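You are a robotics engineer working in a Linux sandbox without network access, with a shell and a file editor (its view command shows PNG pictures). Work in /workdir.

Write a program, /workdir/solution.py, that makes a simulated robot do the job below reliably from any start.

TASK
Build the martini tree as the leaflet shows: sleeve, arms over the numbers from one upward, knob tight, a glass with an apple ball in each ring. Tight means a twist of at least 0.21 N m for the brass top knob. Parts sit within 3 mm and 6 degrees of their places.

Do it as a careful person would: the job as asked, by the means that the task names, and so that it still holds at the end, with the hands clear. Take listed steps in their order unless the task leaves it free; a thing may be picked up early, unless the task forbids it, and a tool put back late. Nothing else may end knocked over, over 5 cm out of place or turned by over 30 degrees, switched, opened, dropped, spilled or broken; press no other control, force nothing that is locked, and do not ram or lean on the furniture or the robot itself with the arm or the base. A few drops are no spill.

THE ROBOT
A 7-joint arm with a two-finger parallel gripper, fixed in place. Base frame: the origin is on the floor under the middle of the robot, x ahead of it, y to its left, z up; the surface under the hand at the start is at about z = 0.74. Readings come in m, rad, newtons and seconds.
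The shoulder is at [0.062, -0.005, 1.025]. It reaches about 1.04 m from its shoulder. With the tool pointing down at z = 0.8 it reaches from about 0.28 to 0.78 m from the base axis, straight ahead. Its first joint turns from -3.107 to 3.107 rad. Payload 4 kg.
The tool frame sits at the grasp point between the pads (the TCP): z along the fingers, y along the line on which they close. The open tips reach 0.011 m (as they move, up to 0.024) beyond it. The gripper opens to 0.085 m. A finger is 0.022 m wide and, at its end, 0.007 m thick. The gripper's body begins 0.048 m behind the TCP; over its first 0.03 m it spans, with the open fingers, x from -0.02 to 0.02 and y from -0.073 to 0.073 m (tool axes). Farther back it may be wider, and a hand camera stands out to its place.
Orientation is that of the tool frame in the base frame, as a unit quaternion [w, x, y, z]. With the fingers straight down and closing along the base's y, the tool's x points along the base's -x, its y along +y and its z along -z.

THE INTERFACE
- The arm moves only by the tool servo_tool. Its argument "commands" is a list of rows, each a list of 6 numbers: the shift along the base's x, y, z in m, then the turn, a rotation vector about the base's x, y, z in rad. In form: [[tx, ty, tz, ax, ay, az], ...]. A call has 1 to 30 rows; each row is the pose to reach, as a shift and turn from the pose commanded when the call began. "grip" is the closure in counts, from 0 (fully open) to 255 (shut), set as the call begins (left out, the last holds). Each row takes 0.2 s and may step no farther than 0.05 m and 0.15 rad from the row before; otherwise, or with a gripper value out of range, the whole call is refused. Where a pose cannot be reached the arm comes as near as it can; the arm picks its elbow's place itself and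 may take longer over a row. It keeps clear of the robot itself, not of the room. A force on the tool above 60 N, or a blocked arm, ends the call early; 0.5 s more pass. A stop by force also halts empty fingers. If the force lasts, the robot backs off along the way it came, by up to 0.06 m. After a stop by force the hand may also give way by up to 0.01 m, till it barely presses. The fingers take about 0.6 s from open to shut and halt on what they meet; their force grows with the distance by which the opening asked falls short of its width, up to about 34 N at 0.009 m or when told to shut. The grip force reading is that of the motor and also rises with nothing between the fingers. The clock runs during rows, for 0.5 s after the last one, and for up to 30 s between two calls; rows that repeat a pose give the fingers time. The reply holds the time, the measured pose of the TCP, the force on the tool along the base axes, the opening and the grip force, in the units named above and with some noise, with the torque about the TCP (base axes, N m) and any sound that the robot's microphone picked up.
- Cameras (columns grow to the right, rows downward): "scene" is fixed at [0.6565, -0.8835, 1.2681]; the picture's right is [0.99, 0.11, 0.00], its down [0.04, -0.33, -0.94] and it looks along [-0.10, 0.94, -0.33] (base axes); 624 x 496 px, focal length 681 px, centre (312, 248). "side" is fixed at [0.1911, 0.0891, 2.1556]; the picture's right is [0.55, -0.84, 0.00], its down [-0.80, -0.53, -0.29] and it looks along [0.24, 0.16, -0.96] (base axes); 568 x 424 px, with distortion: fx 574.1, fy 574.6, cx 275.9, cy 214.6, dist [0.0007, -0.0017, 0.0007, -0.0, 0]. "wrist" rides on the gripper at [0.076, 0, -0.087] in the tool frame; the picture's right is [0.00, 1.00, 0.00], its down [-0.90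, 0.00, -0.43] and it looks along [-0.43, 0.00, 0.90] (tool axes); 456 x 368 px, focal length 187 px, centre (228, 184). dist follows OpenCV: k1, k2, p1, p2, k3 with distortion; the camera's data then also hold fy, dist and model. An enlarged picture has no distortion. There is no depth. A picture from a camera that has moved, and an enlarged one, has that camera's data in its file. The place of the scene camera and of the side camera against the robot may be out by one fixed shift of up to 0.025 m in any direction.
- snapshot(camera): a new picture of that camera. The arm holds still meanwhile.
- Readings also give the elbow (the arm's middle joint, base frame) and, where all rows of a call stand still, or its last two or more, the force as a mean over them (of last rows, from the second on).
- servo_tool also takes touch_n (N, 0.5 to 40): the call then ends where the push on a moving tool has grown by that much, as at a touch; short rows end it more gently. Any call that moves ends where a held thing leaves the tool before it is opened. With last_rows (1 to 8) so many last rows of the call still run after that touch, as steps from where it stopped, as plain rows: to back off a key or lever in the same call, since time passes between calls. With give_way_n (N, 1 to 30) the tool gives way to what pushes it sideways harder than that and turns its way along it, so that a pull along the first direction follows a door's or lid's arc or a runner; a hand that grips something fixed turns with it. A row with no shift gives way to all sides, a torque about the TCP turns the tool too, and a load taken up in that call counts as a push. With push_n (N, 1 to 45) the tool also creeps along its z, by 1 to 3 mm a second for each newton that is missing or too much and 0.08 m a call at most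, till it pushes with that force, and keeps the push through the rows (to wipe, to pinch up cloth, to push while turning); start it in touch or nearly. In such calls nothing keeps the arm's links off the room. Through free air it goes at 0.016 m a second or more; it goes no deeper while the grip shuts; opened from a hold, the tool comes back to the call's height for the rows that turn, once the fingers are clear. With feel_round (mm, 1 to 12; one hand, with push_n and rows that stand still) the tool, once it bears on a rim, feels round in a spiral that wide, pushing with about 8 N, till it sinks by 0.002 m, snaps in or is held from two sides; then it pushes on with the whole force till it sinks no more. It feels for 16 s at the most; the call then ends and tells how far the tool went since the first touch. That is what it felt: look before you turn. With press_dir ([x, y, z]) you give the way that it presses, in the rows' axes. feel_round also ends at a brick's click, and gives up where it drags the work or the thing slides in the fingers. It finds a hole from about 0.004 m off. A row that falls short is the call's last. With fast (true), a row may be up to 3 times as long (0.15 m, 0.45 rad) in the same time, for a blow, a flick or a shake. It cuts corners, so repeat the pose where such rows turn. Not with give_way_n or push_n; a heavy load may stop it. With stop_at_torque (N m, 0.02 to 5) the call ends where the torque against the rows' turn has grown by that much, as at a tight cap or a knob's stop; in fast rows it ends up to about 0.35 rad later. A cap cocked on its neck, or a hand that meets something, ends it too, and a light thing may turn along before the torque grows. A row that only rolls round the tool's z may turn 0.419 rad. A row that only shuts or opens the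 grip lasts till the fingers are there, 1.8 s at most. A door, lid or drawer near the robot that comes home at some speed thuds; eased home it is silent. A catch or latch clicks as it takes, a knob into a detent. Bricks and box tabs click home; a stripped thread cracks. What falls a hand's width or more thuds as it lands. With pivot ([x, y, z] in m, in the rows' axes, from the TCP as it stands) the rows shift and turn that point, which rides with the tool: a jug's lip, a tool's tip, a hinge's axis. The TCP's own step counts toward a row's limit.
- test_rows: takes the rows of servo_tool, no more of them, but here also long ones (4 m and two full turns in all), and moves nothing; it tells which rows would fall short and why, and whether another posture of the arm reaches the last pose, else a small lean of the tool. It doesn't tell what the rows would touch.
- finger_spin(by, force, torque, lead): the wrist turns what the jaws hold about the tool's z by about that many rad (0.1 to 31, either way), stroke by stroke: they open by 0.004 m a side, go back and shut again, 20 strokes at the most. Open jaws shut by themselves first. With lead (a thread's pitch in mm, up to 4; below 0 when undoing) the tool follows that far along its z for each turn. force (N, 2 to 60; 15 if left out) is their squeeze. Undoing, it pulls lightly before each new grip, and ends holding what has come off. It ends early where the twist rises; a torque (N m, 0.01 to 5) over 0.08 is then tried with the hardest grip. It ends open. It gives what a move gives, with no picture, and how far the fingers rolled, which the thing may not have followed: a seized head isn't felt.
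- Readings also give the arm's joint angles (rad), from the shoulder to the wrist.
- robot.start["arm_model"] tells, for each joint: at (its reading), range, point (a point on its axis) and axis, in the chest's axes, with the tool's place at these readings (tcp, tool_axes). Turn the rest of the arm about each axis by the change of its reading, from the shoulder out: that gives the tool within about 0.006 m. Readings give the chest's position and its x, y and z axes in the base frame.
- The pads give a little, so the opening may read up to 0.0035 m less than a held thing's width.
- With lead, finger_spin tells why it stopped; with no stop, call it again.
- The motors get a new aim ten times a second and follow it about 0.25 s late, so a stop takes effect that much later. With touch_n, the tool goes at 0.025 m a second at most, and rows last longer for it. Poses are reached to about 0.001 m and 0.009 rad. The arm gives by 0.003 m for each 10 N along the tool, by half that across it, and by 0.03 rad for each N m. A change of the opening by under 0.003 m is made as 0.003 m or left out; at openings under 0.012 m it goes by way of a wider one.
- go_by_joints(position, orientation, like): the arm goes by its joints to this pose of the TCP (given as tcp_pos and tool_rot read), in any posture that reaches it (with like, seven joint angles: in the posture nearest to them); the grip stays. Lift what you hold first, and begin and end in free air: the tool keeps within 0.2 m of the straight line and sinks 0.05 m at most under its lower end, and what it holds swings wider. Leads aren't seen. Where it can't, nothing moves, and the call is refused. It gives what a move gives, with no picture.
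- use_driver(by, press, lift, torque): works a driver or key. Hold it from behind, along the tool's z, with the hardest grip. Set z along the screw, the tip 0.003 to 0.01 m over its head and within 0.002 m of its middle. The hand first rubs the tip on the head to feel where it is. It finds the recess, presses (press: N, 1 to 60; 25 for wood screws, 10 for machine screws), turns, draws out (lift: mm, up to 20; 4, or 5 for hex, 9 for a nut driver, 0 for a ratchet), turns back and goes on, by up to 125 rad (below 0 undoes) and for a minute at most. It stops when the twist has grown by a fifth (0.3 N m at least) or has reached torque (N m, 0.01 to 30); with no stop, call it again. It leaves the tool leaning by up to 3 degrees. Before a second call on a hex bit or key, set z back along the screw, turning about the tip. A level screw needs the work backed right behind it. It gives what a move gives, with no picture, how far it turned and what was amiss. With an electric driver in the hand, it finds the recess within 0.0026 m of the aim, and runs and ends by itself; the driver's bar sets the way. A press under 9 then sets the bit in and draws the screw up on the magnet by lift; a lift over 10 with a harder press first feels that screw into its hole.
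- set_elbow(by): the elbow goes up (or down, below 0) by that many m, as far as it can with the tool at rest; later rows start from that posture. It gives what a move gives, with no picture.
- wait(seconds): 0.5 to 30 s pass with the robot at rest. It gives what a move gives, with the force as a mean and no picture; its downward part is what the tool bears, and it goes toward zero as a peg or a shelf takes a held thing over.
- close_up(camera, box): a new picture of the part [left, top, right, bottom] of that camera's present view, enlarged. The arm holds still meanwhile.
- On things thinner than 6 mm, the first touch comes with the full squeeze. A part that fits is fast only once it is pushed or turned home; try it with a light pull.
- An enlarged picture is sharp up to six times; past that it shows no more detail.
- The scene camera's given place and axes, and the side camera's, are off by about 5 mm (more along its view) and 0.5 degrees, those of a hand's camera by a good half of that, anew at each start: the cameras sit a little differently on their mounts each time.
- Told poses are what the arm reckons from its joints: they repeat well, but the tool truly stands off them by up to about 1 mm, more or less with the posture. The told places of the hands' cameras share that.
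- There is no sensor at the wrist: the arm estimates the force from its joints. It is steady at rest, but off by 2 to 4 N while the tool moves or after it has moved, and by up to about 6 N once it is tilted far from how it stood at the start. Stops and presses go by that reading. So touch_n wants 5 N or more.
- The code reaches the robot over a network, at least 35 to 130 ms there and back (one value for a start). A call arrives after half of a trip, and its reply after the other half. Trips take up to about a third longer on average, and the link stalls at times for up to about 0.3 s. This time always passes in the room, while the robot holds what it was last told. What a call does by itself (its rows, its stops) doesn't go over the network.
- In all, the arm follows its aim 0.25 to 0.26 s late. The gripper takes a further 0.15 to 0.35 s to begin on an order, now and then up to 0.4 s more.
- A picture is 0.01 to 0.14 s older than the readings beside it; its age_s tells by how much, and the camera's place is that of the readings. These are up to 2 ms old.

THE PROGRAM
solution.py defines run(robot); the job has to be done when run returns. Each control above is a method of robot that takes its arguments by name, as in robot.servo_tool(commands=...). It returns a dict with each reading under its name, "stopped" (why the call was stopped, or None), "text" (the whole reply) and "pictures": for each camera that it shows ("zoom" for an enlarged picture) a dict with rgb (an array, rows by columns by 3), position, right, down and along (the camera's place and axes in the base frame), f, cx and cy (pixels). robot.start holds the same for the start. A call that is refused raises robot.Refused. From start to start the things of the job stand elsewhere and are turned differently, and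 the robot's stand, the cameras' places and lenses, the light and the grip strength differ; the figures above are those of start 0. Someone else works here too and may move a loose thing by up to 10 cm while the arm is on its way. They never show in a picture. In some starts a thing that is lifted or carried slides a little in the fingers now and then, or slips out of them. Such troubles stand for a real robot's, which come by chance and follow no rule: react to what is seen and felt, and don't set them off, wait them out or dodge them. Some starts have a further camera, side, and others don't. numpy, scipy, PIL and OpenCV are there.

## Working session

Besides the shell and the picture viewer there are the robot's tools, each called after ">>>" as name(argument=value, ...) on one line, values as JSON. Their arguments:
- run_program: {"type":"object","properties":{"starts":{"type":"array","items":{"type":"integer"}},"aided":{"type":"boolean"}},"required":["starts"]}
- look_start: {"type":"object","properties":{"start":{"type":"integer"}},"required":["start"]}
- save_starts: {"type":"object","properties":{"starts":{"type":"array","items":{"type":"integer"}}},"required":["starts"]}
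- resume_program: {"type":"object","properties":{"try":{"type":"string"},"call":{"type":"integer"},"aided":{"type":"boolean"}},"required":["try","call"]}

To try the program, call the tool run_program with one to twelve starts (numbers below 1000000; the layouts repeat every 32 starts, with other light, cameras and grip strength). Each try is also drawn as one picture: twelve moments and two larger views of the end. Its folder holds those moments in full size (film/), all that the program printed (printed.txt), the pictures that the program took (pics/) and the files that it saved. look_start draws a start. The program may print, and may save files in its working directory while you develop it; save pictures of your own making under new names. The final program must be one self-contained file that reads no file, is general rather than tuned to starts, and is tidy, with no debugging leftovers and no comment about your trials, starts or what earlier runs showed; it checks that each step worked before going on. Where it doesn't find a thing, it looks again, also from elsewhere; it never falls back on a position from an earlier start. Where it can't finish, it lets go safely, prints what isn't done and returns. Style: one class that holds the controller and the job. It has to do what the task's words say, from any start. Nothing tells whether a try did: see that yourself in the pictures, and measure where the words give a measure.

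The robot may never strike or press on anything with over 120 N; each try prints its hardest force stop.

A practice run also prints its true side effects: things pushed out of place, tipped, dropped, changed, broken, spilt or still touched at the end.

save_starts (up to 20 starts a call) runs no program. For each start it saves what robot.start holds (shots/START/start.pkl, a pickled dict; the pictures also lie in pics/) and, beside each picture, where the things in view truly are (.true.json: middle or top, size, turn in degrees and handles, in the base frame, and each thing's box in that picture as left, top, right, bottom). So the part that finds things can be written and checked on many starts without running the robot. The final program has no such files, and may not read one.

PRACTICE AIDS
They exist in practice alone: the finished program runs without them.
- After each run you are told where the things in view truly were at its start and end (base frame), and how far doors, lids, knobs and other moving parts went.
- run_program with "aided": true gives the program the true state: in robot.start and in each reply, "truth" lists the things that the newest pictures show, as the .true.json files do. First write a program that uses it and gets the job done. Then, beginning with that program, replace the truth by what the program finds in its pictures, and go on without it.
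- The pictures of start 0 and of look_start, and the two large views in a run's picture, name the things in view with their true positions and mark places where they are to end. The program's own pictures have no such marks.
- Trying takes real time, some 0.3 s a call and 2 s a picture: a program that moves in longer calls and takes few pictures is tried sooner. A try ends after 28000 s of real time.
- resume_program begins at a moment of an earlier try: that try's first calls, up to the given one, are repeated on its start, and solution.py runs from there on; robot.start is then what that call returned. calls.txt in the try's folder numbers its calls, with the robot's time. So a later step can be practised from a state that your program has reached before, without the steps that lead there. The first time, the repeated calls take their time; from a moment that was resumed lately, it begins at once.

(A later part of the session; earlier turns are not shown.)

```bash
cd /workdir; cat dev/p2_see.py
```

```text
def edge_field(image):
    """The colour gradient with its angle doubled, so that it has no sign, and the level of its noise."""
    smooth = cv2.GaussianBlur(image, (0, 0), 0.7)
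    dx, dy = (cv2.Sobel(smooth, cv2.CV_32F, *order, scale=0.125) for order in ((1, 0), (0, 1)))
    field = np.dstack([(dx * dx - dy * dy).sum(2), 2 * (dx * dy).sum(2)])
    strength = np.sqrt(norm(field, axis=2, keepdims=True)) + 1e-6
    return field / strength, 1.0 + 3 * float(np.percentile(strength[::3, ::3], 30))


def edge_planes(view):
    """At half size, for each of eight directions: how much more of an edge is near than for the others."""
    strength = norm(view.edges, axis=2) + 1e-6
    clear = strength ** 2 / (strength ** 2 + view.noise ** 2)
    planes = []
    for angle in np.arange(8) * np.pi / 4:
        aligned = np.maximum(view.edges @ np.float32([np.cos(angle), np.sin(angle)]) / strength, 0) ** 2
        near = cv2.dilate(cv2.blur(clear * aligned, (3, 3)), np.ones((3, 3)))
        planes.append(cv2.GaussianBlur(near, (0, 0), 1.0)[::2, ::2])
    planes = 100 * (planes - np.mean(planes, 0))
    return np.pad(planes.astype(np.int8), ((0, 0), (MARGIN, MARGIN), (MARGIN, MARGIN)))


def normals_of(view, edges):
    """Pixels and normals in a view of points with tangents."""
    pixels = project(view, edges[..., :3])
    return pixels, unit(project(view, edges[..., :3] + 1e-4 * edges[..., 3:]) - pixels)[..., ::-1] * (-1, 1)


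def nearest_edges(view, pixels, normals, reach):
    """The offset along each normal to the most likely edge within reach, and how clear that edge is."""
    step = max(0.5, reach / 12)
    offsets = step * np.arange(-np.ceil(reach / step) - 1, np.ceil(reach / step) + 2)
    along = np.array([-1.2, 0, 1.2])[:, None] * (normals[:, None, ::-1] * (-1, 1))
    grid = pixels[:, None, None] + offsets[:, None, None] * normals[:, None, None] + along[:, None]
    doubled = np.c_[normals[:, 0] ** 2 - normals[:, 1] ** 2, 2 * normals[:, 0] * normals[:, 1]]
    field = sample(view.edges, grid).mean(2)
    slope = np.maximum(np.einsum("ijk,ik->ij", field, doubled), 0) ** 3 / ((field ** 2).sum(2) + 1e-6)
    before, here, after = slope[:, :-2], slope[:, 1:-1], slope[:, 2:]
    weight = np.sqrt(here) * (here >= before) * (here > after) * np.exp(-(offsets[1:-1] / reach) ** 2)
    best = np.arange(len(pixels)), weight.argmax(1)
    between = 0.5 * (before - after)[best] / np.minimum((before - 2 * here + after)[best], -1e-6)
    strength = here[best] * (weight[best] > 0)
    return offsets[1:-1][best[1]] + step * between.clip(-1, 1), strength ** 2 / (strength ** 2 + view.noise ** 2)


def placed(frame, edges):
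    return np.concatenate([carry(frame, edges[..., :3]), edges[..., 3:] @ frame[:3, :3].T], -1)


def visible_outline(view, kind, frame, others=()):
    """The edges of a part that a view shows, in the part's frame."""
    eye = view.camera[:3, 3]
    if not in_sight(view, carry(frame, cloud(kind)[::12])).any():
        return np.zeros((0, 6))
    edges = outline(kind, carry(inv(frame), eye))
    edges = edges[in_sight(view, carry(frame, edges[:, :3]))]
    for other in others:
        if not solid(other.kind, carry(inv(other.pose) @ frame, [MIDDLE[kind]])).any():  # else a ball in its glass
            ends = carry(inv(other.pose) @ frame, edges[:, :3])
            rays = unit(carry(inv(other.pose), eye) - ends)
            size, towards = norm(cloud(other.kind) - MIDDLE[other.kind], axis=1).max(), MIDDLE[other.kind] - ends
            near = norm(np.cross(towards, rays), axis=1) < size
            steps = ((towards * rays).sum(1)[near, None] + np.arange(-size, size, 0.003)).clip(0.002)
            near[near] = solid(other.kind, ends[near, None] + steps[..., None] * rays[near, None], -0.0003).any(1)
            edges = edges[~near]
    return edges


def adjust(sights, spread, reaches):
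    """The unknowns, each within its spread, that lay outlines on the edges in pictures, and how well they do.

    A sight is a view, outline points, a function of the unknowns that gives the pose of the outline, and
    the play: how far the arm's own error may have moved that one view.  The score is the share of the
    outlines that shows as an edge, less what chance would give.
    """
    sights = [sight for sight in sights if len(sight[1]) > 3]
    count = len(spread)
    spread = np.r_[spread, np.repeat([sight[3] + 1e-7 for sight in sights], 2)]
    unknowns = np.zeros(len(spread))

    def drawn(number):
        view, edges, frame_of, _ = sights[number]
        edges = placed(frame_of(unknowns[:count]), edges)
        pixels, normals = normals_of(view, edges)
        per_metre = view.focal / norm(edges[:, :3].mean(0) - view.camera[:3, 3])
        return pixels, pixels + per_metre * unknowns[count + 2 * number:][:2], normals, per_metre

    for reach in reaches if sights else ():
        rows, offsets, weights, scales = [], [], [], []
        for number, (view, edges, frame_of, _) in enumerate(sights):
            plain, pixels, normals, per_metre = drawn(number)
            offset, clear = nearest_edges(view, pixels, normals, max(1.5, reach * per_metre))
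            moved = [project(view, carry(frame_of(near), edges[:, :3])) for near in unknowns[:count] + 1e-5 * np.eye(count)]
            rows.append(np.c_[((moved - plain) * normals).sum(2).T / 1e-5,
                              np.kron(np.eye(len(sights))[number], per_metre * normals)])
            offsets.append(offset)
            weights.append(clear)
            scales.append(np.full(len(edges), max(0.45, reach * per_metre / 4)))
        rows, offsets, weights, scales = map(np.concatenate, (rows, offsets, weights, scales))
        step = np.zeros(len(spread))
        for widen in (3, 2, 1, 1):
            robust = 0.15 * weights / (scales ** 2 + ((offsets - rows @ step) / widen) ** 2)
            step = np.linalg.solve(rows.T @ (robust[:, None] * rows) + np.diag(spread ** -2.0),
                                   rows.T @ (robust * offsets) - unknowns * spread ** -2.0)
        unknowns += step
    shown = [np.zeros(10)]
    for number, sight in enumerate(sights):
        _, pixels, normals, per_metre = drawn(number)
        along, across = (nearest_edges(sight[0], pixels, way, max(1.5, 0.0005 * per_metre))[1]
                         for way in (normals, normals[:, ::-1] * (-1, 1)))
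        shown.append(along - across)
    return unknowns[:count], np.concatenate(shown).mean()


def fit(kind, frame, views, spread, reaches=(0.004, 0.003, 0.002, 0.001), others=()):
    """The pose of a part, near the given one, whose outline suits the views best, and its score."""
    def frame_of(start, unknowns):
        return shifted(start, unknowns[:3], unknowns[3:], carry(start, MIDDLE[kind]))

    play = 0.0004 * any(norm(view.tool - views[0].tool) > 0.05 for view in views)
    for stage in (reaches, (min(reaches) + 2 * play, min(reaches), 0.0005)):
        sights = [(view, visible_outline(view, kind, frame, others), partial(frame_of, frame), play) for view in views]
        unknowns, score = adjust(sights, np.array(spread), stage)
        frame = frame_of(frame, unknowns)
    return frame, score


def best_fit(kind, frames, views, spread, reach, others):
    """The best fit from any of these poses.  As a fit can catch on the wrong one of two close edges, it is also
    tried with a short reach only, and from the places next to the best one."""
    def narrow(frame):
        return fit(kind, frame, views, spread, (0.001, 0.0007), others)

    def wide(frame):
        return narrow(fit(kind, frame, views, [*spread[:3], 0.001, 0.001, spread[5]], np.geomspace(reach, 0.001, 4), others)[0])

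    def merit(found):
        return found[1] - 12 * min(norm(carry(found[0] - frame, MIDDLE[kind])) for frame in frames)

    best = max([narrow(frames[0]), *map(wide, frames)], key=merit)
    hops = 0.0016 * heading(np.arange(6) * 60 * DEG) @ views[0].camera[:3, :3].T
    return max([best] + [narrow(shifted(best[0], hop)) for hop in hops], key=merit)


def resting_poses(kind, ways):
    """The poses of a part that lies on level ground in one of these ways, with its middle over the origin."""
    poses = []
    for roll, pitch, count in ways[kind]:
        lying = turn("y", pitch * DEG) @ turn("x", roll * DEG) @ pose(-np.array(MIDDLE[kind]))
        lying[2, 3] -= carry(lying, cloud(kind))[:, 2].min()
        poses.extend(turn("z", 2 * np.pi * np.arange(count) / count) @ lying)
    return np.array(poses)


def scan(kind, rests, spots, views):
    """For each spot on the ground, the resting pose in which the part suits the views best, and how well."""
    scores, counts = np.zeros((len(spots), len(rests))), np.full(len(spots), 0.3)
    size = 0.042 if kind in ("glass", "sleeve") else 0.07  # within a patch all spots share one perspective
    _, patches = np.unique(np.c_[np.floor(spots[:, :2] / size), spots[:, 2]], axis=0, return_inverse=True)
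    lift = np.median(rests[:, 2] @ np.r_[MIDDLE[kind], 1]) * UP
    for view in views:
        seen = in_sight(view, spots + lift, border=15, margin=0.004)
        planes = view.planes = edge_planes(view) if view.planes is None else view.planes
        strides = np.array([1, planes.shape[2], planes[0].size])
        for patch in np.unique(patches[seen]):
            members = np.flatnonzero(seen & (patches == patch))
            centre = spots[members].mean(0)
            looks = np.rint(4 * unit(view.camera[:3, 3] - centre - lift) @ rests[:, :3, :3]).astype(int)
            edges = np.array([sketch(kind, *look) for look in looks.tolist()])
            edges = (edges.reshape(len(rests), -1, 3) @ np.swapaxes(rests[:, :3, :3], 1, 2)).reshape(edges.shape)
            edges[..., :3] += rests[:, None, :3, 3] + centre
            pixels, normals = normals_of(view, edges)
            offsets = np.rint((pixels - project(view, centre + lift)) / 2).clip(1 - MARGIN, MARGIN - 1)
            directions = np.rint(np.arctan2(normals[..., 1], normals[..., 0]) * 8 / np.pi) % 8
            steps = (np.dstack([offsets, directions]) @ strides).astype(np.int32)
            starts = ((np.rint(project(view, spots[members] + lift) / 2) + MARGIN) @ strides[:2]).astype(np.int32)
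            scores[members] += planes.take(steps.T[:, :, None] + starts).sum(0, dtype=np.int16).T / (100 * len(steps.T))
            counts[members] += 1
    return scores.argmax(1), scores.max(1) / counts


def grid(centre, half, step, height=TABLE):
    """Rows and columns of points in a level square."""
    across = np.arange(-half, half, step)
    return np.dstack(np.broadcast_arrays(centre[0] + across[None], centre[1] + across[:, None], height))


def oblong(centre, outward, depth, width):
    """Points in a level oblong that reaches so far outward and so far sideways from its centre, both ways."""
    offsets = list(product(np.linspace(-depth, depth, 9), np.linspace(-width, width, 15)))
    return centre + np.array(offsets) @ (outward, np.cross(UP, outward))


def colours(views, points):
    """The median colour of points over the views that show them; nan where none does."""
    flat = points.reshape(-1, 3)
    layers = np.full((len(views),) + flat.shape, np.nan, np.float32)
    for layer, view in zip(layers, views):
        seen = in_sight(view, flat, margin=0.003)
        layer[seen] = sample(view.image, project(view, points)).reshape(-1, 3)[seen]
    return np.ma.median(np.ma.masked_invalid(layers), 0).filled(np.nan).reshape(points.shape)


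def dark_disc(view):
    """The pose of the base, but for fifths of a turn, from a disc darker than all around it."""
    points = grid(view.camera[:3, 3], 0.7, 0.004, TABLE + DISC)
    light = np.log(colours([view], points).mean(2) + 10)
    contrasts = []
    for x, y, _ in heading(np.arange(24) * 15 * DEG):
        inner, outer = (np.roll(light, (-round(y * cells), -round(x * cells)), (0, 1)) for cells in (17, 22))
        contrasts.append(np.nan_to_num(outer - inner, nan=-0.3).clip(-0.3, 0.5))
    contrast = cv2.GaussianBlur(np.mean(contrasts, 0), (0, 0), 1) * (norm(points[..., :2], axis=2) > 0.25)
    if contrast.max() < 0.33:
        raise Mishap("saw no dark disc")
    return turned_to_marks(pose(points.reshape(-1, 3)[contrast.argmax()] - DISC * UP), [view], 0)


def turned_to_marks(base, views, least=0.12):
    """The pose of the base, turned so that its five marks lie on the light lines, if the views show those clearly."""
    angles = np.arange(-144, 1296) * DEG / 4
    points = carry(base, np.linspace(0.022, 0.039, 12)[:, None, None] * heading(angles) + DISC * UP)
    light = np.log([colours([view], points).mean(2) + 10 for view in views])
    ridges = np.nan_to_num(light - np.maximum(np.roll(light, 24, 2), np.roll(light, -24, 2))).clip(0, 0.6)
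    ridges = gaussian_filter1d(ridges.sum(0).reshape(-1, 288).mean(0), 3, mode="wrap")
    return base @ turn("z", angles[ridges.argmax()] * (ridges.max() > least))


def calibrate(base, views):
    """The pose of the base and the error of the camera's told place that suit the views best, and the score."""
    def seen_from(view, unknowns):
        camera = view.told @ shifted(error, unknowns[6:9], unknowns[9:])
        return view.camera @ inv(camera) @ shifted(base, unknowns[:3], unknowns[3:6])

    error = np.eye(4)
    spread = np.array([0.01, 0.01, 0.0006, 0.0003, 0.0003, 0.1] + [0.004] * 3 + [0.006] * 3)
    for reaches in ((0.012, 0.008, 0.006, 0.004, 0.003, 0.002), (0.003, 0.002, 0.001, 0.0005)):
        sights = [(view, visible_outline(view, "base", base), partial(seen_from, view), 0.0005) for view in views]
        found, score = adjust(sights, spread, reaches)
        base, error = shifted(base, found[:3], found[3:6]), shifted(error, found[6:9], found[9:])
        for view in views:
            view.camera = view.told @ error
    return base, error, score


def finger_offset(views):
    """Where the views show the fingers, as a shift from the told tool frame."""
    fits = []
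    for start in 0.0015 * np.array(list(product((-1, 0, 1), (-1, 0, 1), (0,)))):
        sights = [(view, pad_edges(view.opening), lambda shift, view=view: view.tool @ pose(start + shift), 0) for view in views]
        shift, score = adjust(sights, np.full(3, 0.002), (0.002, 0.0015, 0.001, 0.001, 0.0005, 0.0005))
        fits.append((score, start + shift))
    return max(fits, key=lambda found: found[0])[1]


def read_numbers(base, views):
    """The angles in the base's frame at which the numbers one to five stand, and how sure that is."""
    def standard(patch):
        patch = cv2.GaussianBlur(np.nan_to_num(patch, nan=np.nanmedian(patch)), (0, 0), 1.5)
        return unit((patch - patch.mean()).ravel())

    digits = [standard(np.pad(cv2.resize(np.float32([[mark == "#" for mark in row] for row in digit.split()]), (30, 44)),
                              ((4, 4), (7, 7)))) for digit in DIGITS]
    square = np.dstack(np.broadcast_arrays(-np.arange(-25.5, 26)[:, None], -np.arange(-21.5, 22), 0)) * 0.0005
    angles, readings = 72 * DEG * np.arange(5), []
    for upward in 36 * DEG * np.arange(10):
        squares = np.vstack([carry(base @ pose(0.056 * heading(angle) + DISC * UP) @ turn("z", upward), square)
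                             for angle in angles])
        patches = [standard(patch) for patch in np.split(colours(views, squares).mean(2), 5)]
        likeness = np.array(digits) @ np.array(patches).T
        numbers, places = linear_sum_assignment(likeness, maximize=True)
        readings.append((likeness[numbers, places].mean(), angles[places]))
    return max(readings, key=lambda reading: reading[0])[::-1]


def chroma(colour, grey):
    """How much redder than green and how much yellower than blue a colour is, compared with a grey."""
    red, green, blue = np.moveaxis(np.log((colour + 4) / (grey + 4)), -1, 0)
    return red - green, green - blue


def table_grey(views, base):
    """The colour of the table round the base."""
    around = colours(views, carry(base, np.linspace(0.08, 0.095, 4)[:, None, None] * heading(np.arange(90) * 4 * DEG)))
    return np.nanmedian(around.reshape(-1, 3), axis=0)


def find_boards(views, base):
    """The two wooden boards next to the base."""
    points = grid(base[:3, 3], 0.6, 0.003, TABLE + BOARD)
    redder, yellower = chroma(colours(views, points), table_grey(views, base))
    wood = cv2.morphologyEx(((redder > -0.05) & (yellower > 0.22)).astype(np.uint8), cv2.MORPH_CLOSE, np.ones((3, 3)))
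    cv2.drawContours(wood, cv2.findContours(wood, cv2.RETR_EXTERNAL, cv2.CHAIN_APPROX_SIMPLE)[0], -1, 1, cv2.FILLED)
    wood = cv2.morphologyEx(wood, cv2.MORPH_OPEN, cv2.getStructuringElement(cv2.MORPH_ELLIPSE, (27, 27)))
    boards = []
    for contour in cv2.findContours(wood, cv2.RETR_EXTERNAL, cv2.CHAIN_APPROX_NONE)[0]:
        border = points[contour[:, 0, 1], contour[:, 0, 0]]
        centre, size, angle = cv2.minAreaRect(border[:, :2].astype(np.float32))
        if 0.1 < min(size) < 0.3 and 0.2 < max(size) < 0.5:
            frame = pose([*centre, TABLE]) @ turn("z", angle * DEG)
            border = carry(inv(frame), border)[:, :2]
            nearest = np.c_[size / np.float64(-2) - border, border - size / np.float64(2)].argmax(1)
            low, high = np.reshape([np.median(border[nearest == side, side % 2]) for side in range(4)], (2, 2))
            boards.append(Record(pose=frame @ pose([*(low + high) / 2, 0]), half=(high - low) / 2 + 0.002))
    return sorted(boards, key=lambda board: norm(board.pose[:3, 3] - base[:3, 3]))[:2]


def find_table(views, base, boards):
    """The outline of as much of the table as the views show."""
    points = grid(base[:3, 3], 0.9, 0.008)
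    plain = abs(sum(chroma(colours(views, points), table_grey(views, base)))) < 0.08
    plain |= norm(points - base[:3, 3], axis=2) < 0.12
    for board in boards:
        plain |= (abs(carry(inv(board.pose), points)[..., :2]) < board.half + 0.03).all(2)
    _, parts = cv2.connectedComponents(cv2.morphologyEx(plain.astype(np.uint8), cv2.MORPH_OPEN, np.ones((5, 5))))
    return cv2.convexHull(points[parts == parts[len(parts) // 2, len(parts) // 2], :2].astype(np.float32))[:, 0]


def within(border, points, margin=0.0):
    """Whether points lie over the convex hull of a border, farther inside than the margin."""
    sides = ConvexHull(border[:, :2]).equations
    return (points[:, :2] @ sides[:, :2].T + sides[:, 2]).max(1) < -margin


def fence(table):
    """Points that wall in the space over the table and between it and the robot."""
    posts = np.vstack([table, 0.3 * heading(np.arange(12) * 30 * DEG)[:, :2]])
    posts = posts[ConvexHull(posts).vertices]
    posts = np.vstack([np.linspace(a, b, int(norm(a - b) / 0.025) + 2) for a, b in zip(posts, np.roll(posts, 1, 0))])
    posts = posts[norm(posts, axis=1) > 0.33]
    return np.vstack([np.c_[posts, np.full(len(posts), height)] for height in np.arange(TABLE, 1.6, 0.03)])


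def busy(views, points):
    """Whether most of the views that show a point, and two at least, show some edge near it."""
    edged, shown = np.zeros((2, len(points)))
    for view in views:
        density = cv2.blur((norm(view.edges, axis=2) > 2 * view.noise).astype(np.float32), (41, 41))
        seen = in_sight(view, points, margin=0.003)
        columns, rows = project(view, points[seen]).astype(int).T
        edged[seen] += density[rows, columns] > 0.02
        shown += seen
    return (shown > 1) & (edged > 0.6 * shown)


def bare_table(views, base, table, grey):
    """Points on the table, each with its distance from the nearest place that is not bare."""
    points = grid(base[:3, 3], 0.7, 0.01)
    flat = points.reshape(-1, 3)
    bare = (abs(chroma(colours(views, points), grey)[0]) < 0.05).ravel() & ~busy(views, flat) & within(table, flat)
    room = 0.01 * cv2.distanceTransform(bare.reshape(points.shape[:2]).astype(np.uint8), cv2.DIST_L2, 5) + 0.01
    return np.c_[flat, room.ravel()][bare]


def has_its_colour(thing, views, grey):
    """Tells a knob and a ball from other round things of their size."""
    colour = np.nanmedian(colours(views, middle(thing) + 0.4 * cloud("ball")), axis=0)
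    redder, yellower = chroma(colour, grey)
    return {"knob": redder > 0 and yellower > 0.38, "ball": redder < 0.085}.get(thing.kind, True)


def search(kind, count, views, spots, known, grey, ways, strictness):
    """Up to so many parts of a kind that the views show at the spots, apart from the known things."""
    rests = resting_poses(kind, ways)
    best, scores = scan(kind, rests, spots, views)
    candidates, found = [], []
    for _ in range(2 * count + 10):
        index = scores.argmax()
        thing = Record(kind=kind, pose=pose(spots[index]) @ rests[best[index]])
        if scores[index] < 0.15:
            break
        scores[norm(spots - spots[index], axis=1) < 0.012] = 0
        if not any(overlap(thing, other) for other in known):
            for reaches in ((0.005, 0.004, 0.003, 0.002), (0.002, 0.001)):
                thing.pose, thing.score = fit(kind, thing.pose, views, [0.003] * 3 + [0.15] * 3, reaches, known)
            if thing.score > strictness * SURE[kind] and has_its_colour(thing, views, grey):
                candidates.append(thing)
    for thing in sorted(candidates, key=lambda thing: -thing.score):
        if len(found) < count and not any(overlap(thing, other) for other in known + found):
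            found.append(thing)
    return found


def matched_points(views):
    """Points in space where features of two views match and their rays meet."""
    sift, matcher, features, found = cv2.SIFT_create(2500), cv2.BFMatcher(), [], [np.zeros((0, 3))]
    for view in views:
        keys, looks = sift.detectAndCompute(view.image.mean(2).clip(0, 255).astype(np.uint8), None)
        if len(keys) > 2:
            rays = np.c_[(np.array([key.pt for key in keys]) - view.centre) / view.focal, np.ones(len(keys))]
            features.append((view.camera[:3, 3], unit(rays @ view.camera[:3, :3].T), looks))
    for (eye, rays, looks), (other_eye, other_rays, other_looks) in combinations(features, 2):
        pairs = [(best.queryIdx, best.trainIdx) for best, second in matcher.knnMatch(looks, other_looks, k=2)
                 if best.distance < 0.8 * second.distance]
        if pairs:
            first, second = rays[[pair[0] for pair in pairs]], other_rays[[pair[1] for pair in pairs]]
            across = np.cross(first, second)
            depth = (np.cross(other_eye - eye, second) * across).sum(1) / ((across ** 2).sum(1) + 1e-9)
            good = (abs(unit(across) @ (other_eye - eye)) < 0.002) & (norm(across, axis=1) > 0.15) & (depth > 0.1)
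            found.append(eye + depth[good, None] * first[good])
    return np.vstack(found)


def find_leaflets(views, random):
    """Points that cover the leaning leaflets and close off the room behind them."""
    points = matched_points(views)
    points = points[(points[:, 2] > TABLE + 0.02) & (points[:, 2] < TABLE + 0.4)]
    covers = []
    while len(points) > 25:
        picks = points[random.integers(len(points), size=(1500, 3))]
        normals = unit(np.cross(picks[:, 1] - picks[:, 0], picks[:, 2] - picks[:, 0]))
        near = abs(normals @ points.T - (normals * picks[:, 0]).sum(1)[:, None]) < 0.003
        near &= (norm(points - picks.mean(1)[:, None], axis=2) < 0.35) & (abs(abs(normals[:, 2:]) - 0.5) < 0.35)
        sheet = points[near[near.sum(1).argmax()]]
        points = points[~near[near.sum(1).argmax()]]
        sheet = sheet[cKDTree(sheet).query(sheet, 6)[0][:, -1] < 0.04]
        if len(sheet) < 25:
            break
        centre = sheet.mean(0)
        _, spreads, axes = np.linalg.svd(sheet - centre, full_matrices=False)
        if spreads[1] < 0.025 * np.sqrt(len(sheet)):
            continue
        sideways = unit(np.cross(axes[2], UP))
        upward = np.cross(sideways, axes[2])
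        left, right = np.sort((sheet - centre) @ sideways)[[0, -1]]
        top = max(((sheet - centre) @ upward).max() + 0.03, (TABLE + 0.28 - centre[2]) / upward[2])
        lengths = np.arange((TABLE - centre[2]) / upward[2], top, 0.008)
        face = centre + np.arange(left - 0.028, right + 0.032, 0.008)[:, None, None] * sideways + lengths[:, None] * upward
        rim = np.vstack([face[0], face[-1], face[:, -1]])[::2]
        covers.append(np.vstack([*face, *np.linspace(rim, rim * (1, 1, 0) + TABLE * UP, 14)]))
    return covers
```

```bash
cd /workdir; cat dev/p3_grip.py dev/p4_move.py
```

```text
# ------------------------------------------------------------------------------------------- grips

# Where a part may be held: height on its axis, width there, depth behind the fingertips, and cost.
HOLDS = {"sleeve": [(0.052, 0.028, 0.009, 0), (0.052, 0.028, 0.0045, 0.3), (0.035, 0.028, 0.0045, 0.8)],
         "arm": [(0.0235, 0.028, 0.009, 0), (0.0235, 0.028, 0.0045, 1), (0.012, 0.028, 0.0045, 2)],
         "knob": [(0.022, 0.030, 0.009, 0), (0.022, 0.030, 0.004, 0.3), (0.006, 0.024, 0.004, 1.5)],
         "glass": [(RIM, 0.056, 0.008, 0), (0.026, 0.006, 0.0045, 4)],
         "ball": [(0, 0.022, 0.0035, 0)]}
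END_HOLDS = {"sleeve": [(0.035, 0.070, 0.0045, 3)], "arm": [(0.014, 0.028, 0.0045, 3)], "knob": [(0.0175, 0.035, 0.0045, 3)]}
# The cost of leaning the tool from that axis by so many degrees; above zero the camera comes towards the axis.
LEANS = {"sleeve": {-72: 2.5, -48: 1.5, -36: 1.5, 0: 2.5, 36: 1, 48: 0, 60: 0.2, 72: 1, 84: 2.5},
         "arm": {-60: 2.5, -36: 1.5, -24: 1.5, 0: 0.6, 36: 0, 48: 0.1, 60: 0.6, 72: 2.5},
         "knob": {-72: 2, -48: 1, 0: 0, 48: 0.5, 72: 2},
         "glass": {-60: 2.5, 0: 0, 24: 0.2, 48: 0.6, 60: 1.2, 84: 2.5},
         "ball": {-48: 2.4, 0: 0, 48: 2}}
SQUEEZE = {"sleeve": OPEN, "arm": OPEN, "knob": OPEN, "glass": 0.0075, "ball": 0.004}  # asked for, under the width
SLACK = {"sleeve": 0.011, "arm": 0.011, "knob": 0.011, "glass": 0.012, "ball": 0.008}  # to come to a part or leave it
LIFT = 0.08  # how far the hand comes straight to a part, and takes it off
AROUND = turn("z", np.arange(24) * 15 * DEG)
END_FOR_END = pose(SLEEVE * UP) @ turn("x", np.pi)


def holds(thing, leans):
    """The tool poses in a thing's frame at which it can be gripped from above, with widths and costs."""
    ways = [(hold, turn("x", np.array([90, -90]) * DEG)) for hold in END_HOLDS.get(thing.kind, [])]
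    upward = thing.pose[2]
    ways += [(hold, turn("z", np.arctan2(upward[1], upward[0])) @ AROUND) for hold in HOLDS[thing.kind]]
    rows = []
    for ((height, width, depth, cost), closings), lean in product(ways, leans):
        tools = pose(height * UP) @ closings @ turn("y", lean * DEG) @ POINT_DOWN
        if thing.kind == "sleeve":
            tools = np.concatenate([tools, END_FOR_END @ tools])
        rising, sideways, downward = (upward @ tools)[:, :3].T
        by_the_corner = 0.007 * rising[:, None] * (depth < 0.005) * (1, 0, 0)  # keeps a leaning pad off the table
        tools = tools @ pose(by_the_corner + (depth - fingertip(width)) * UP)
        costs = cost + np.interp(lean, *zip(*LEANS[thing.kind].items())) + 4 * abs(sideways)
        rows += [(tools[i], width, costs[i]) for i in np.flatnonzero((abs(sideways) < 0.6) & (downward < -0.2))]
    return rows


def in_hand(kind, grip):
    """The pose of a part in the tool frame; a ball has no turn of its own and takes that of the hand."""
    return pose(grip[:3, 3], POINT_DOWN[:3, :3]) if kind == "ball" else grip


def lets_go_well(tools, lean):
    """Whether the fingers close on a level line and lean by less than this."""
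    return (abs(tools[..., 2, 1]) < 0.25) & (tools[..., 2, 2] < -np.cos(lean))


def lifted(frames, height):
    return pose(height * UP) @ frames


def ways_off(tool):
    """Directions in which to come to a part and lift it, with costs: as steep as the fingers allow, or along them."""
    closing, along = tool[:3, 1], tool[:3, 2]
    return [(unit(UP - closing * closing[2]), 0)] + [(-along, 2)] * bool(along[2] > -0.9)


def between(path, step=0.016):
    """Poses at short steps along a path that does not turn."""
    return np.concatenate([np.linspace(start, end, 2 + int(norm(end - start) / step)) for start, end in zip(path, path[1:])])


class MartiniTreeBuilder:
    """The controller and the job."""

    def __init__(self, robot):
        self.robot = robot
        self.tool_error = np.eye(4)  # where the fingers are in the told tool frame
        self.lag = np.zeros(6)       # how far the tool stands off the pose that was commanded
        self.read(robot.start)
        self.lens = robot.start["pictures"]["wrist"]
        self.eye_in_hand = inv(self.tool) @ self.told_camera(self.lens)  # the hand camera in the tool frame
        self.mount_error = np.eye(4)  # its true pose in its told frame
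        self.base = None
        self.numbers = None  # angles of the numbers one to five in the base's frame
        self.disc = None     # the base in the scene camera's picture; None while its place is in doubt
        self.loose = []      # the parts that lie about
        self.mounted = []    # the parts on the tree, each with its seat in the base's frame
        self.held = None     # the part in the hand, with its grip: its pose in the tool frame
        self.in_doubt = True  # whether parts may lie elsewhere than thought
        self.reviewed = False  # whether the tree has been looked over since it was last worked on
        self.tight = False   # whether the knob has been felt to be tight
        self.setbacks = 0    # how often things went wrong since the last part was mounted
        self.way_out = None  # a free tool pose that a straight move leads back to
        self.boards, self.table, self.grey, self.bare = [], None, None, None
        self.fixtures = np.zeros((0, 3))
        self.random = np.random.default_rng(0)

    # ------------------------------------------------------------------------------------- moving

    def read(self, reply):
        """Takes over the readings of a reply and tells why the call was stopped, if it was."""
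        self.reply = reply
        self.tool = pose(reply["tcp_pos"], Rotation.from_quat(np.roll(reply["tool_rot"], -1)).as_matrix()) @ self.tool_error
        self.joints = np.array(reply["joint angles"])
        self.opening = reply["gripper_width"]
        return reply["stopped"]

    def slide(self, target, step=0.02, touch=None):
        """Moves the tool straight to a pose, or to a touch of so many newtons; tells why it was stopped, if it was."""
        change = difference(self.tool, target) - self.lag
        count = int(np.clip(np.ceil(max(norm(change[:3]) / step, norm(change[3:]) / 0.08)), 1, 29))
        shares = np.r_[np.arange(1, count + 1) / count, 1]
        stopped = self.read(self.robot.servo_tool(commands=np.outer(shares, change).tolist(),
                                                  **{"touch_n": touch} if touch else {}))
        miss = difference(self.tool, target)
        self.lag = 0.7 * miss * (not stopped and norm(miss[:3]) < 0.002 and norm(miss[3:]) < 0.02)
        return stopped

    def move(self, target, **options):
        """Moves the tool straight to a pose where nothing should be in its way."""
        if self.slide(target, **options):
            raise Mishap(self.reply["stopped"])

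    def set_opening(self, width):
        counts = int(np.clip(round((0.0851 - width) / 0.000333), 0, 255))
        self.read(self.robot.servo_tool(commands=[[0.0] * 6], grip=counts))

    def holding(self):
        """Whether the fingers still press on the held part."""
        return self.reply["grip_force"] > 2 and self.opening > 0.6 * self.held.width

    def tree(self):
        """The base and all that is on it."""
        for thing in self.mounted:
            thing.pose = self.base.pose @ thing.seat
        return [self.base] + self.mounted if self.base else []

    def obstacles(self, things=None, points=None):
        """A search tree over these things, or all that stand about, and these points, or the room's."""
        things = self.tree() + self.loose if things is None else things
        return search_tree(b"".join(thing.pose.tobytes() for thing in things), tuple(thing.kind for thing in things),
                           np.asarray(self.fixtures if points is None else points).tobytes())

    def round_the_rod(self):
        """A search tree over the space in which the rod may stand if someone has just moved the base."""
        points = np.vstack([grid((0, 0), 0.1, 0.025, height) for height in np.linspace(0, ROD_TOP, 8)]).reshape(-1, 3)
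        return self.obstacles([], carry(self.base.pose, points[norm(points[:, :2], axis=1) < 0.1]))

    def ground(self, points):
        """Height of the table or the board under points."""
        heights = np.full(len(points), TABLE)
        for board in self.boards:
            heights[(abs(carry(inv(board.pose), points)[:, :2]) < board.half).all(1)] = TABLE + BOARD
        return heights

    def headroom(self, tools, opening):
        """How far the hand keeps above the table, and above the boards with their rings and pegs."""
        points = (hand_corners(opening) @ np.swapaxes(np.array(tools)[:, :3], 1, 2)).reshape(-1, 3)
        if self.table is None or self.disc is None:
            return points[:, 2].min() - TABLE - 0.3  # anything may stand anywhere
        return (points[:, 2] - TABLE - 1.3 * (self.ground(points) - TABLE)).min()

    @staticmethod
    def clearance(tools, opening, obstacles, enough=0.03):
        """The least distance from the hand to the obstacles."""
        corners = hand_corners(opening)[:, :3]
        low, high, least = corners.min(0) - enough, corners.max(0) + enough, enough
        for tool in tools:
            points = carry(inv(tool), obstacles.data[obstacles.query_ball_point(carry(tool, -0.16 * UP), 0.25)])
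            points = points[((points > low) & (points < high)).all(1)]
            least = min(least, hand_distance(points, opening).min(initial=enough))
            if least <= 0:
                break
        return least

    @staticmethod
    def elbow_room(joints, obstacles):
        """How far the middle line of the forearm keeps from the surroundings, as far as that matters."""
        elbow, wrist, _ = forward(joints)
        points = np.linspace(elbow, wrist, 6).reshape(-1, 3)
        return min(points[:, 2].min() - TABLE, obstacles.query(points, distance_upper_bound=0.1)[0].min())

    def hop(self, joints, tool, splits=3):
        """Goes by the joints to a posture and its tool pose, in shorter stages where the robot refuses."""
        orientation = np.roll(Rotation.from_matrix(tool[:3, :3]).as_quat(), 1)
        try:
            reply = self.robot.go_by_joints(position=tool[:3, 3].tolist(), orientation=orientation.tolist(),
                                            like=joints.tolist())
        except self.robot.Refused as refusal:
            if not splits:
                raise NoWay("the robot refused a route") from refusal
            halfway = (self.joints + joints) / 2
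            self.hop(halfway, forward(halfway)[2], splits - 1)
            self.hop(joints, tool, splits - 1)
        else:
            if self.read(reply):
                raise Mishap(reply["stopped"])

    def travel(self, tool, joints):
        """Takes the arm to a tool pose and posture by joint moves that keep clear of everything."""
        self.way_out = None
        route = next(self.free_routes(self.joints, joints, self.obstacles()), None)
        if route is None:
            raise NoWay("found no free route")
        for stop in route[1:-1]:
            self.hop(stop, forward(stop)[2])
        self.watch_base()
        self.hop(joints, tool @ inv(self.tool_error))
        self.read(self.robot.wait(seconds=0.5))
        self.lag = np.zeros(6)

    def free_routes(self, start, goal, obstacles):
        """Those routes on which the arm, the hand and its load touch nothing."""
        def room(tool):
            least = min(self.clearance([tool], self.opening, obstacles), 0.6 * self.headroom([tool], self.opening))
            if self.held:
                load = carry(tool @ self.held.grip, cloud(self.held.kind)[::3])
                least = min(least, obstacles.query(load, distance_upper_bound=0.03)[0].min(),
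                            0.6 * (load[:, 2] - self.ground(load)).min())
            return least

        ends = forward([start, goal])[2]
        margins = [min(room(end) * 0.8, room(end) - 0.002) for end in ends]
        from_mast = min(0.062, mast_distance([start, goal]).min() - 0.005)
        from_things = min(FOREARM, self.elbow_room([start, goal], obstacles) - 0.005)

        def free(first, second, growth, most, berth):
            q = np.linspace(first, second, 3 + int((abs(second - first) @ [8, 8, 6, 6, 4, 4, 2]) * 4))
            tools = forward(q)[2]
            places = tools[:, :3, 3]
            off_line = norm(places - np.linspace(places[0], places[-1], len(q)), axis=1).max()
            if off_line > 0.17 or places[:, 2].min() < min(places[[0, -1], 2]) - 0.04:
                return False
            passing = norm(places[:, None, :2] - ends[:, :2, 3], axis=2).min(1) > 0.04
            if berth and self.base and self.clearance(tools[passing], self.opening, self.round_the_rod()) < 0.02:
                return False
            needed = np.min([margin + growth * norm(places - end[:3, 3], axis=1)
                             for margin, end in zip(margins, ends)], 0).clip(None, most)
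            return (mast_distance(q).min() > from_mast and self.elbow_room(q, obstacles) > from_things
                    and all(room(tools[i]) >= needed[i] for i in np.argsort(places[:, 2])))

        for strictness, tries in (((0.2, 0.028, True), 0), ((0.2, 0.028, False), 0), ((0.05, 0.016, False), 20),
                                  ((0.02, 0.008, False), 60)):
            for route in self.routes(start, goal, tries):
                if all(free(*leg, *strictness) for leg in zip(route, route[1:])):
                    yield route

    def routes(self, start, goal, tries):
        """Lists of postures from start to goal, the simple and low ones first, and at last some random tries."""
        def raised(q, height):
            wrist = forward(q)[1] + height * UP - SHOULDER_AT
            wrist *= min(1, 0.71 / norm(wrist))
            tool = shifted(forward(q)[2], wrist + SHOULDER_AT - forward(q)[1])
            options = inverse(tool).clip(0.1 - JOINT_LIMITS, JOINT_LIMITS - 0.1)
            return options[abs(options - q).sum(1).argmin()]

        yield [start, goal]
        for height in (0.0, 0.06, 0.12, 0.2, 0.3):
            yield [start, raised((start + goal) / 2, height), goal]
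            if height:
                first, last = raised(start, height), raised(goal, height)
                yield [start, first, goal]
                yield [start, last, goal]
                yield [start, first, last, goal]
                yield [start, first, raised((first + last) / 2, 0.03), last, goal]
        for _ in range(tries):
            first, last = (raised(q, self.random.uniform(0.03, 0.3)) for q in (start, goal))
            between = np.linspace(first, last, 4)[1:3] + self.random.normal(0, 0.2, (2, 7))
            yield [start, first, *(raised(q, 0.05) for q in between), last, goal]
```

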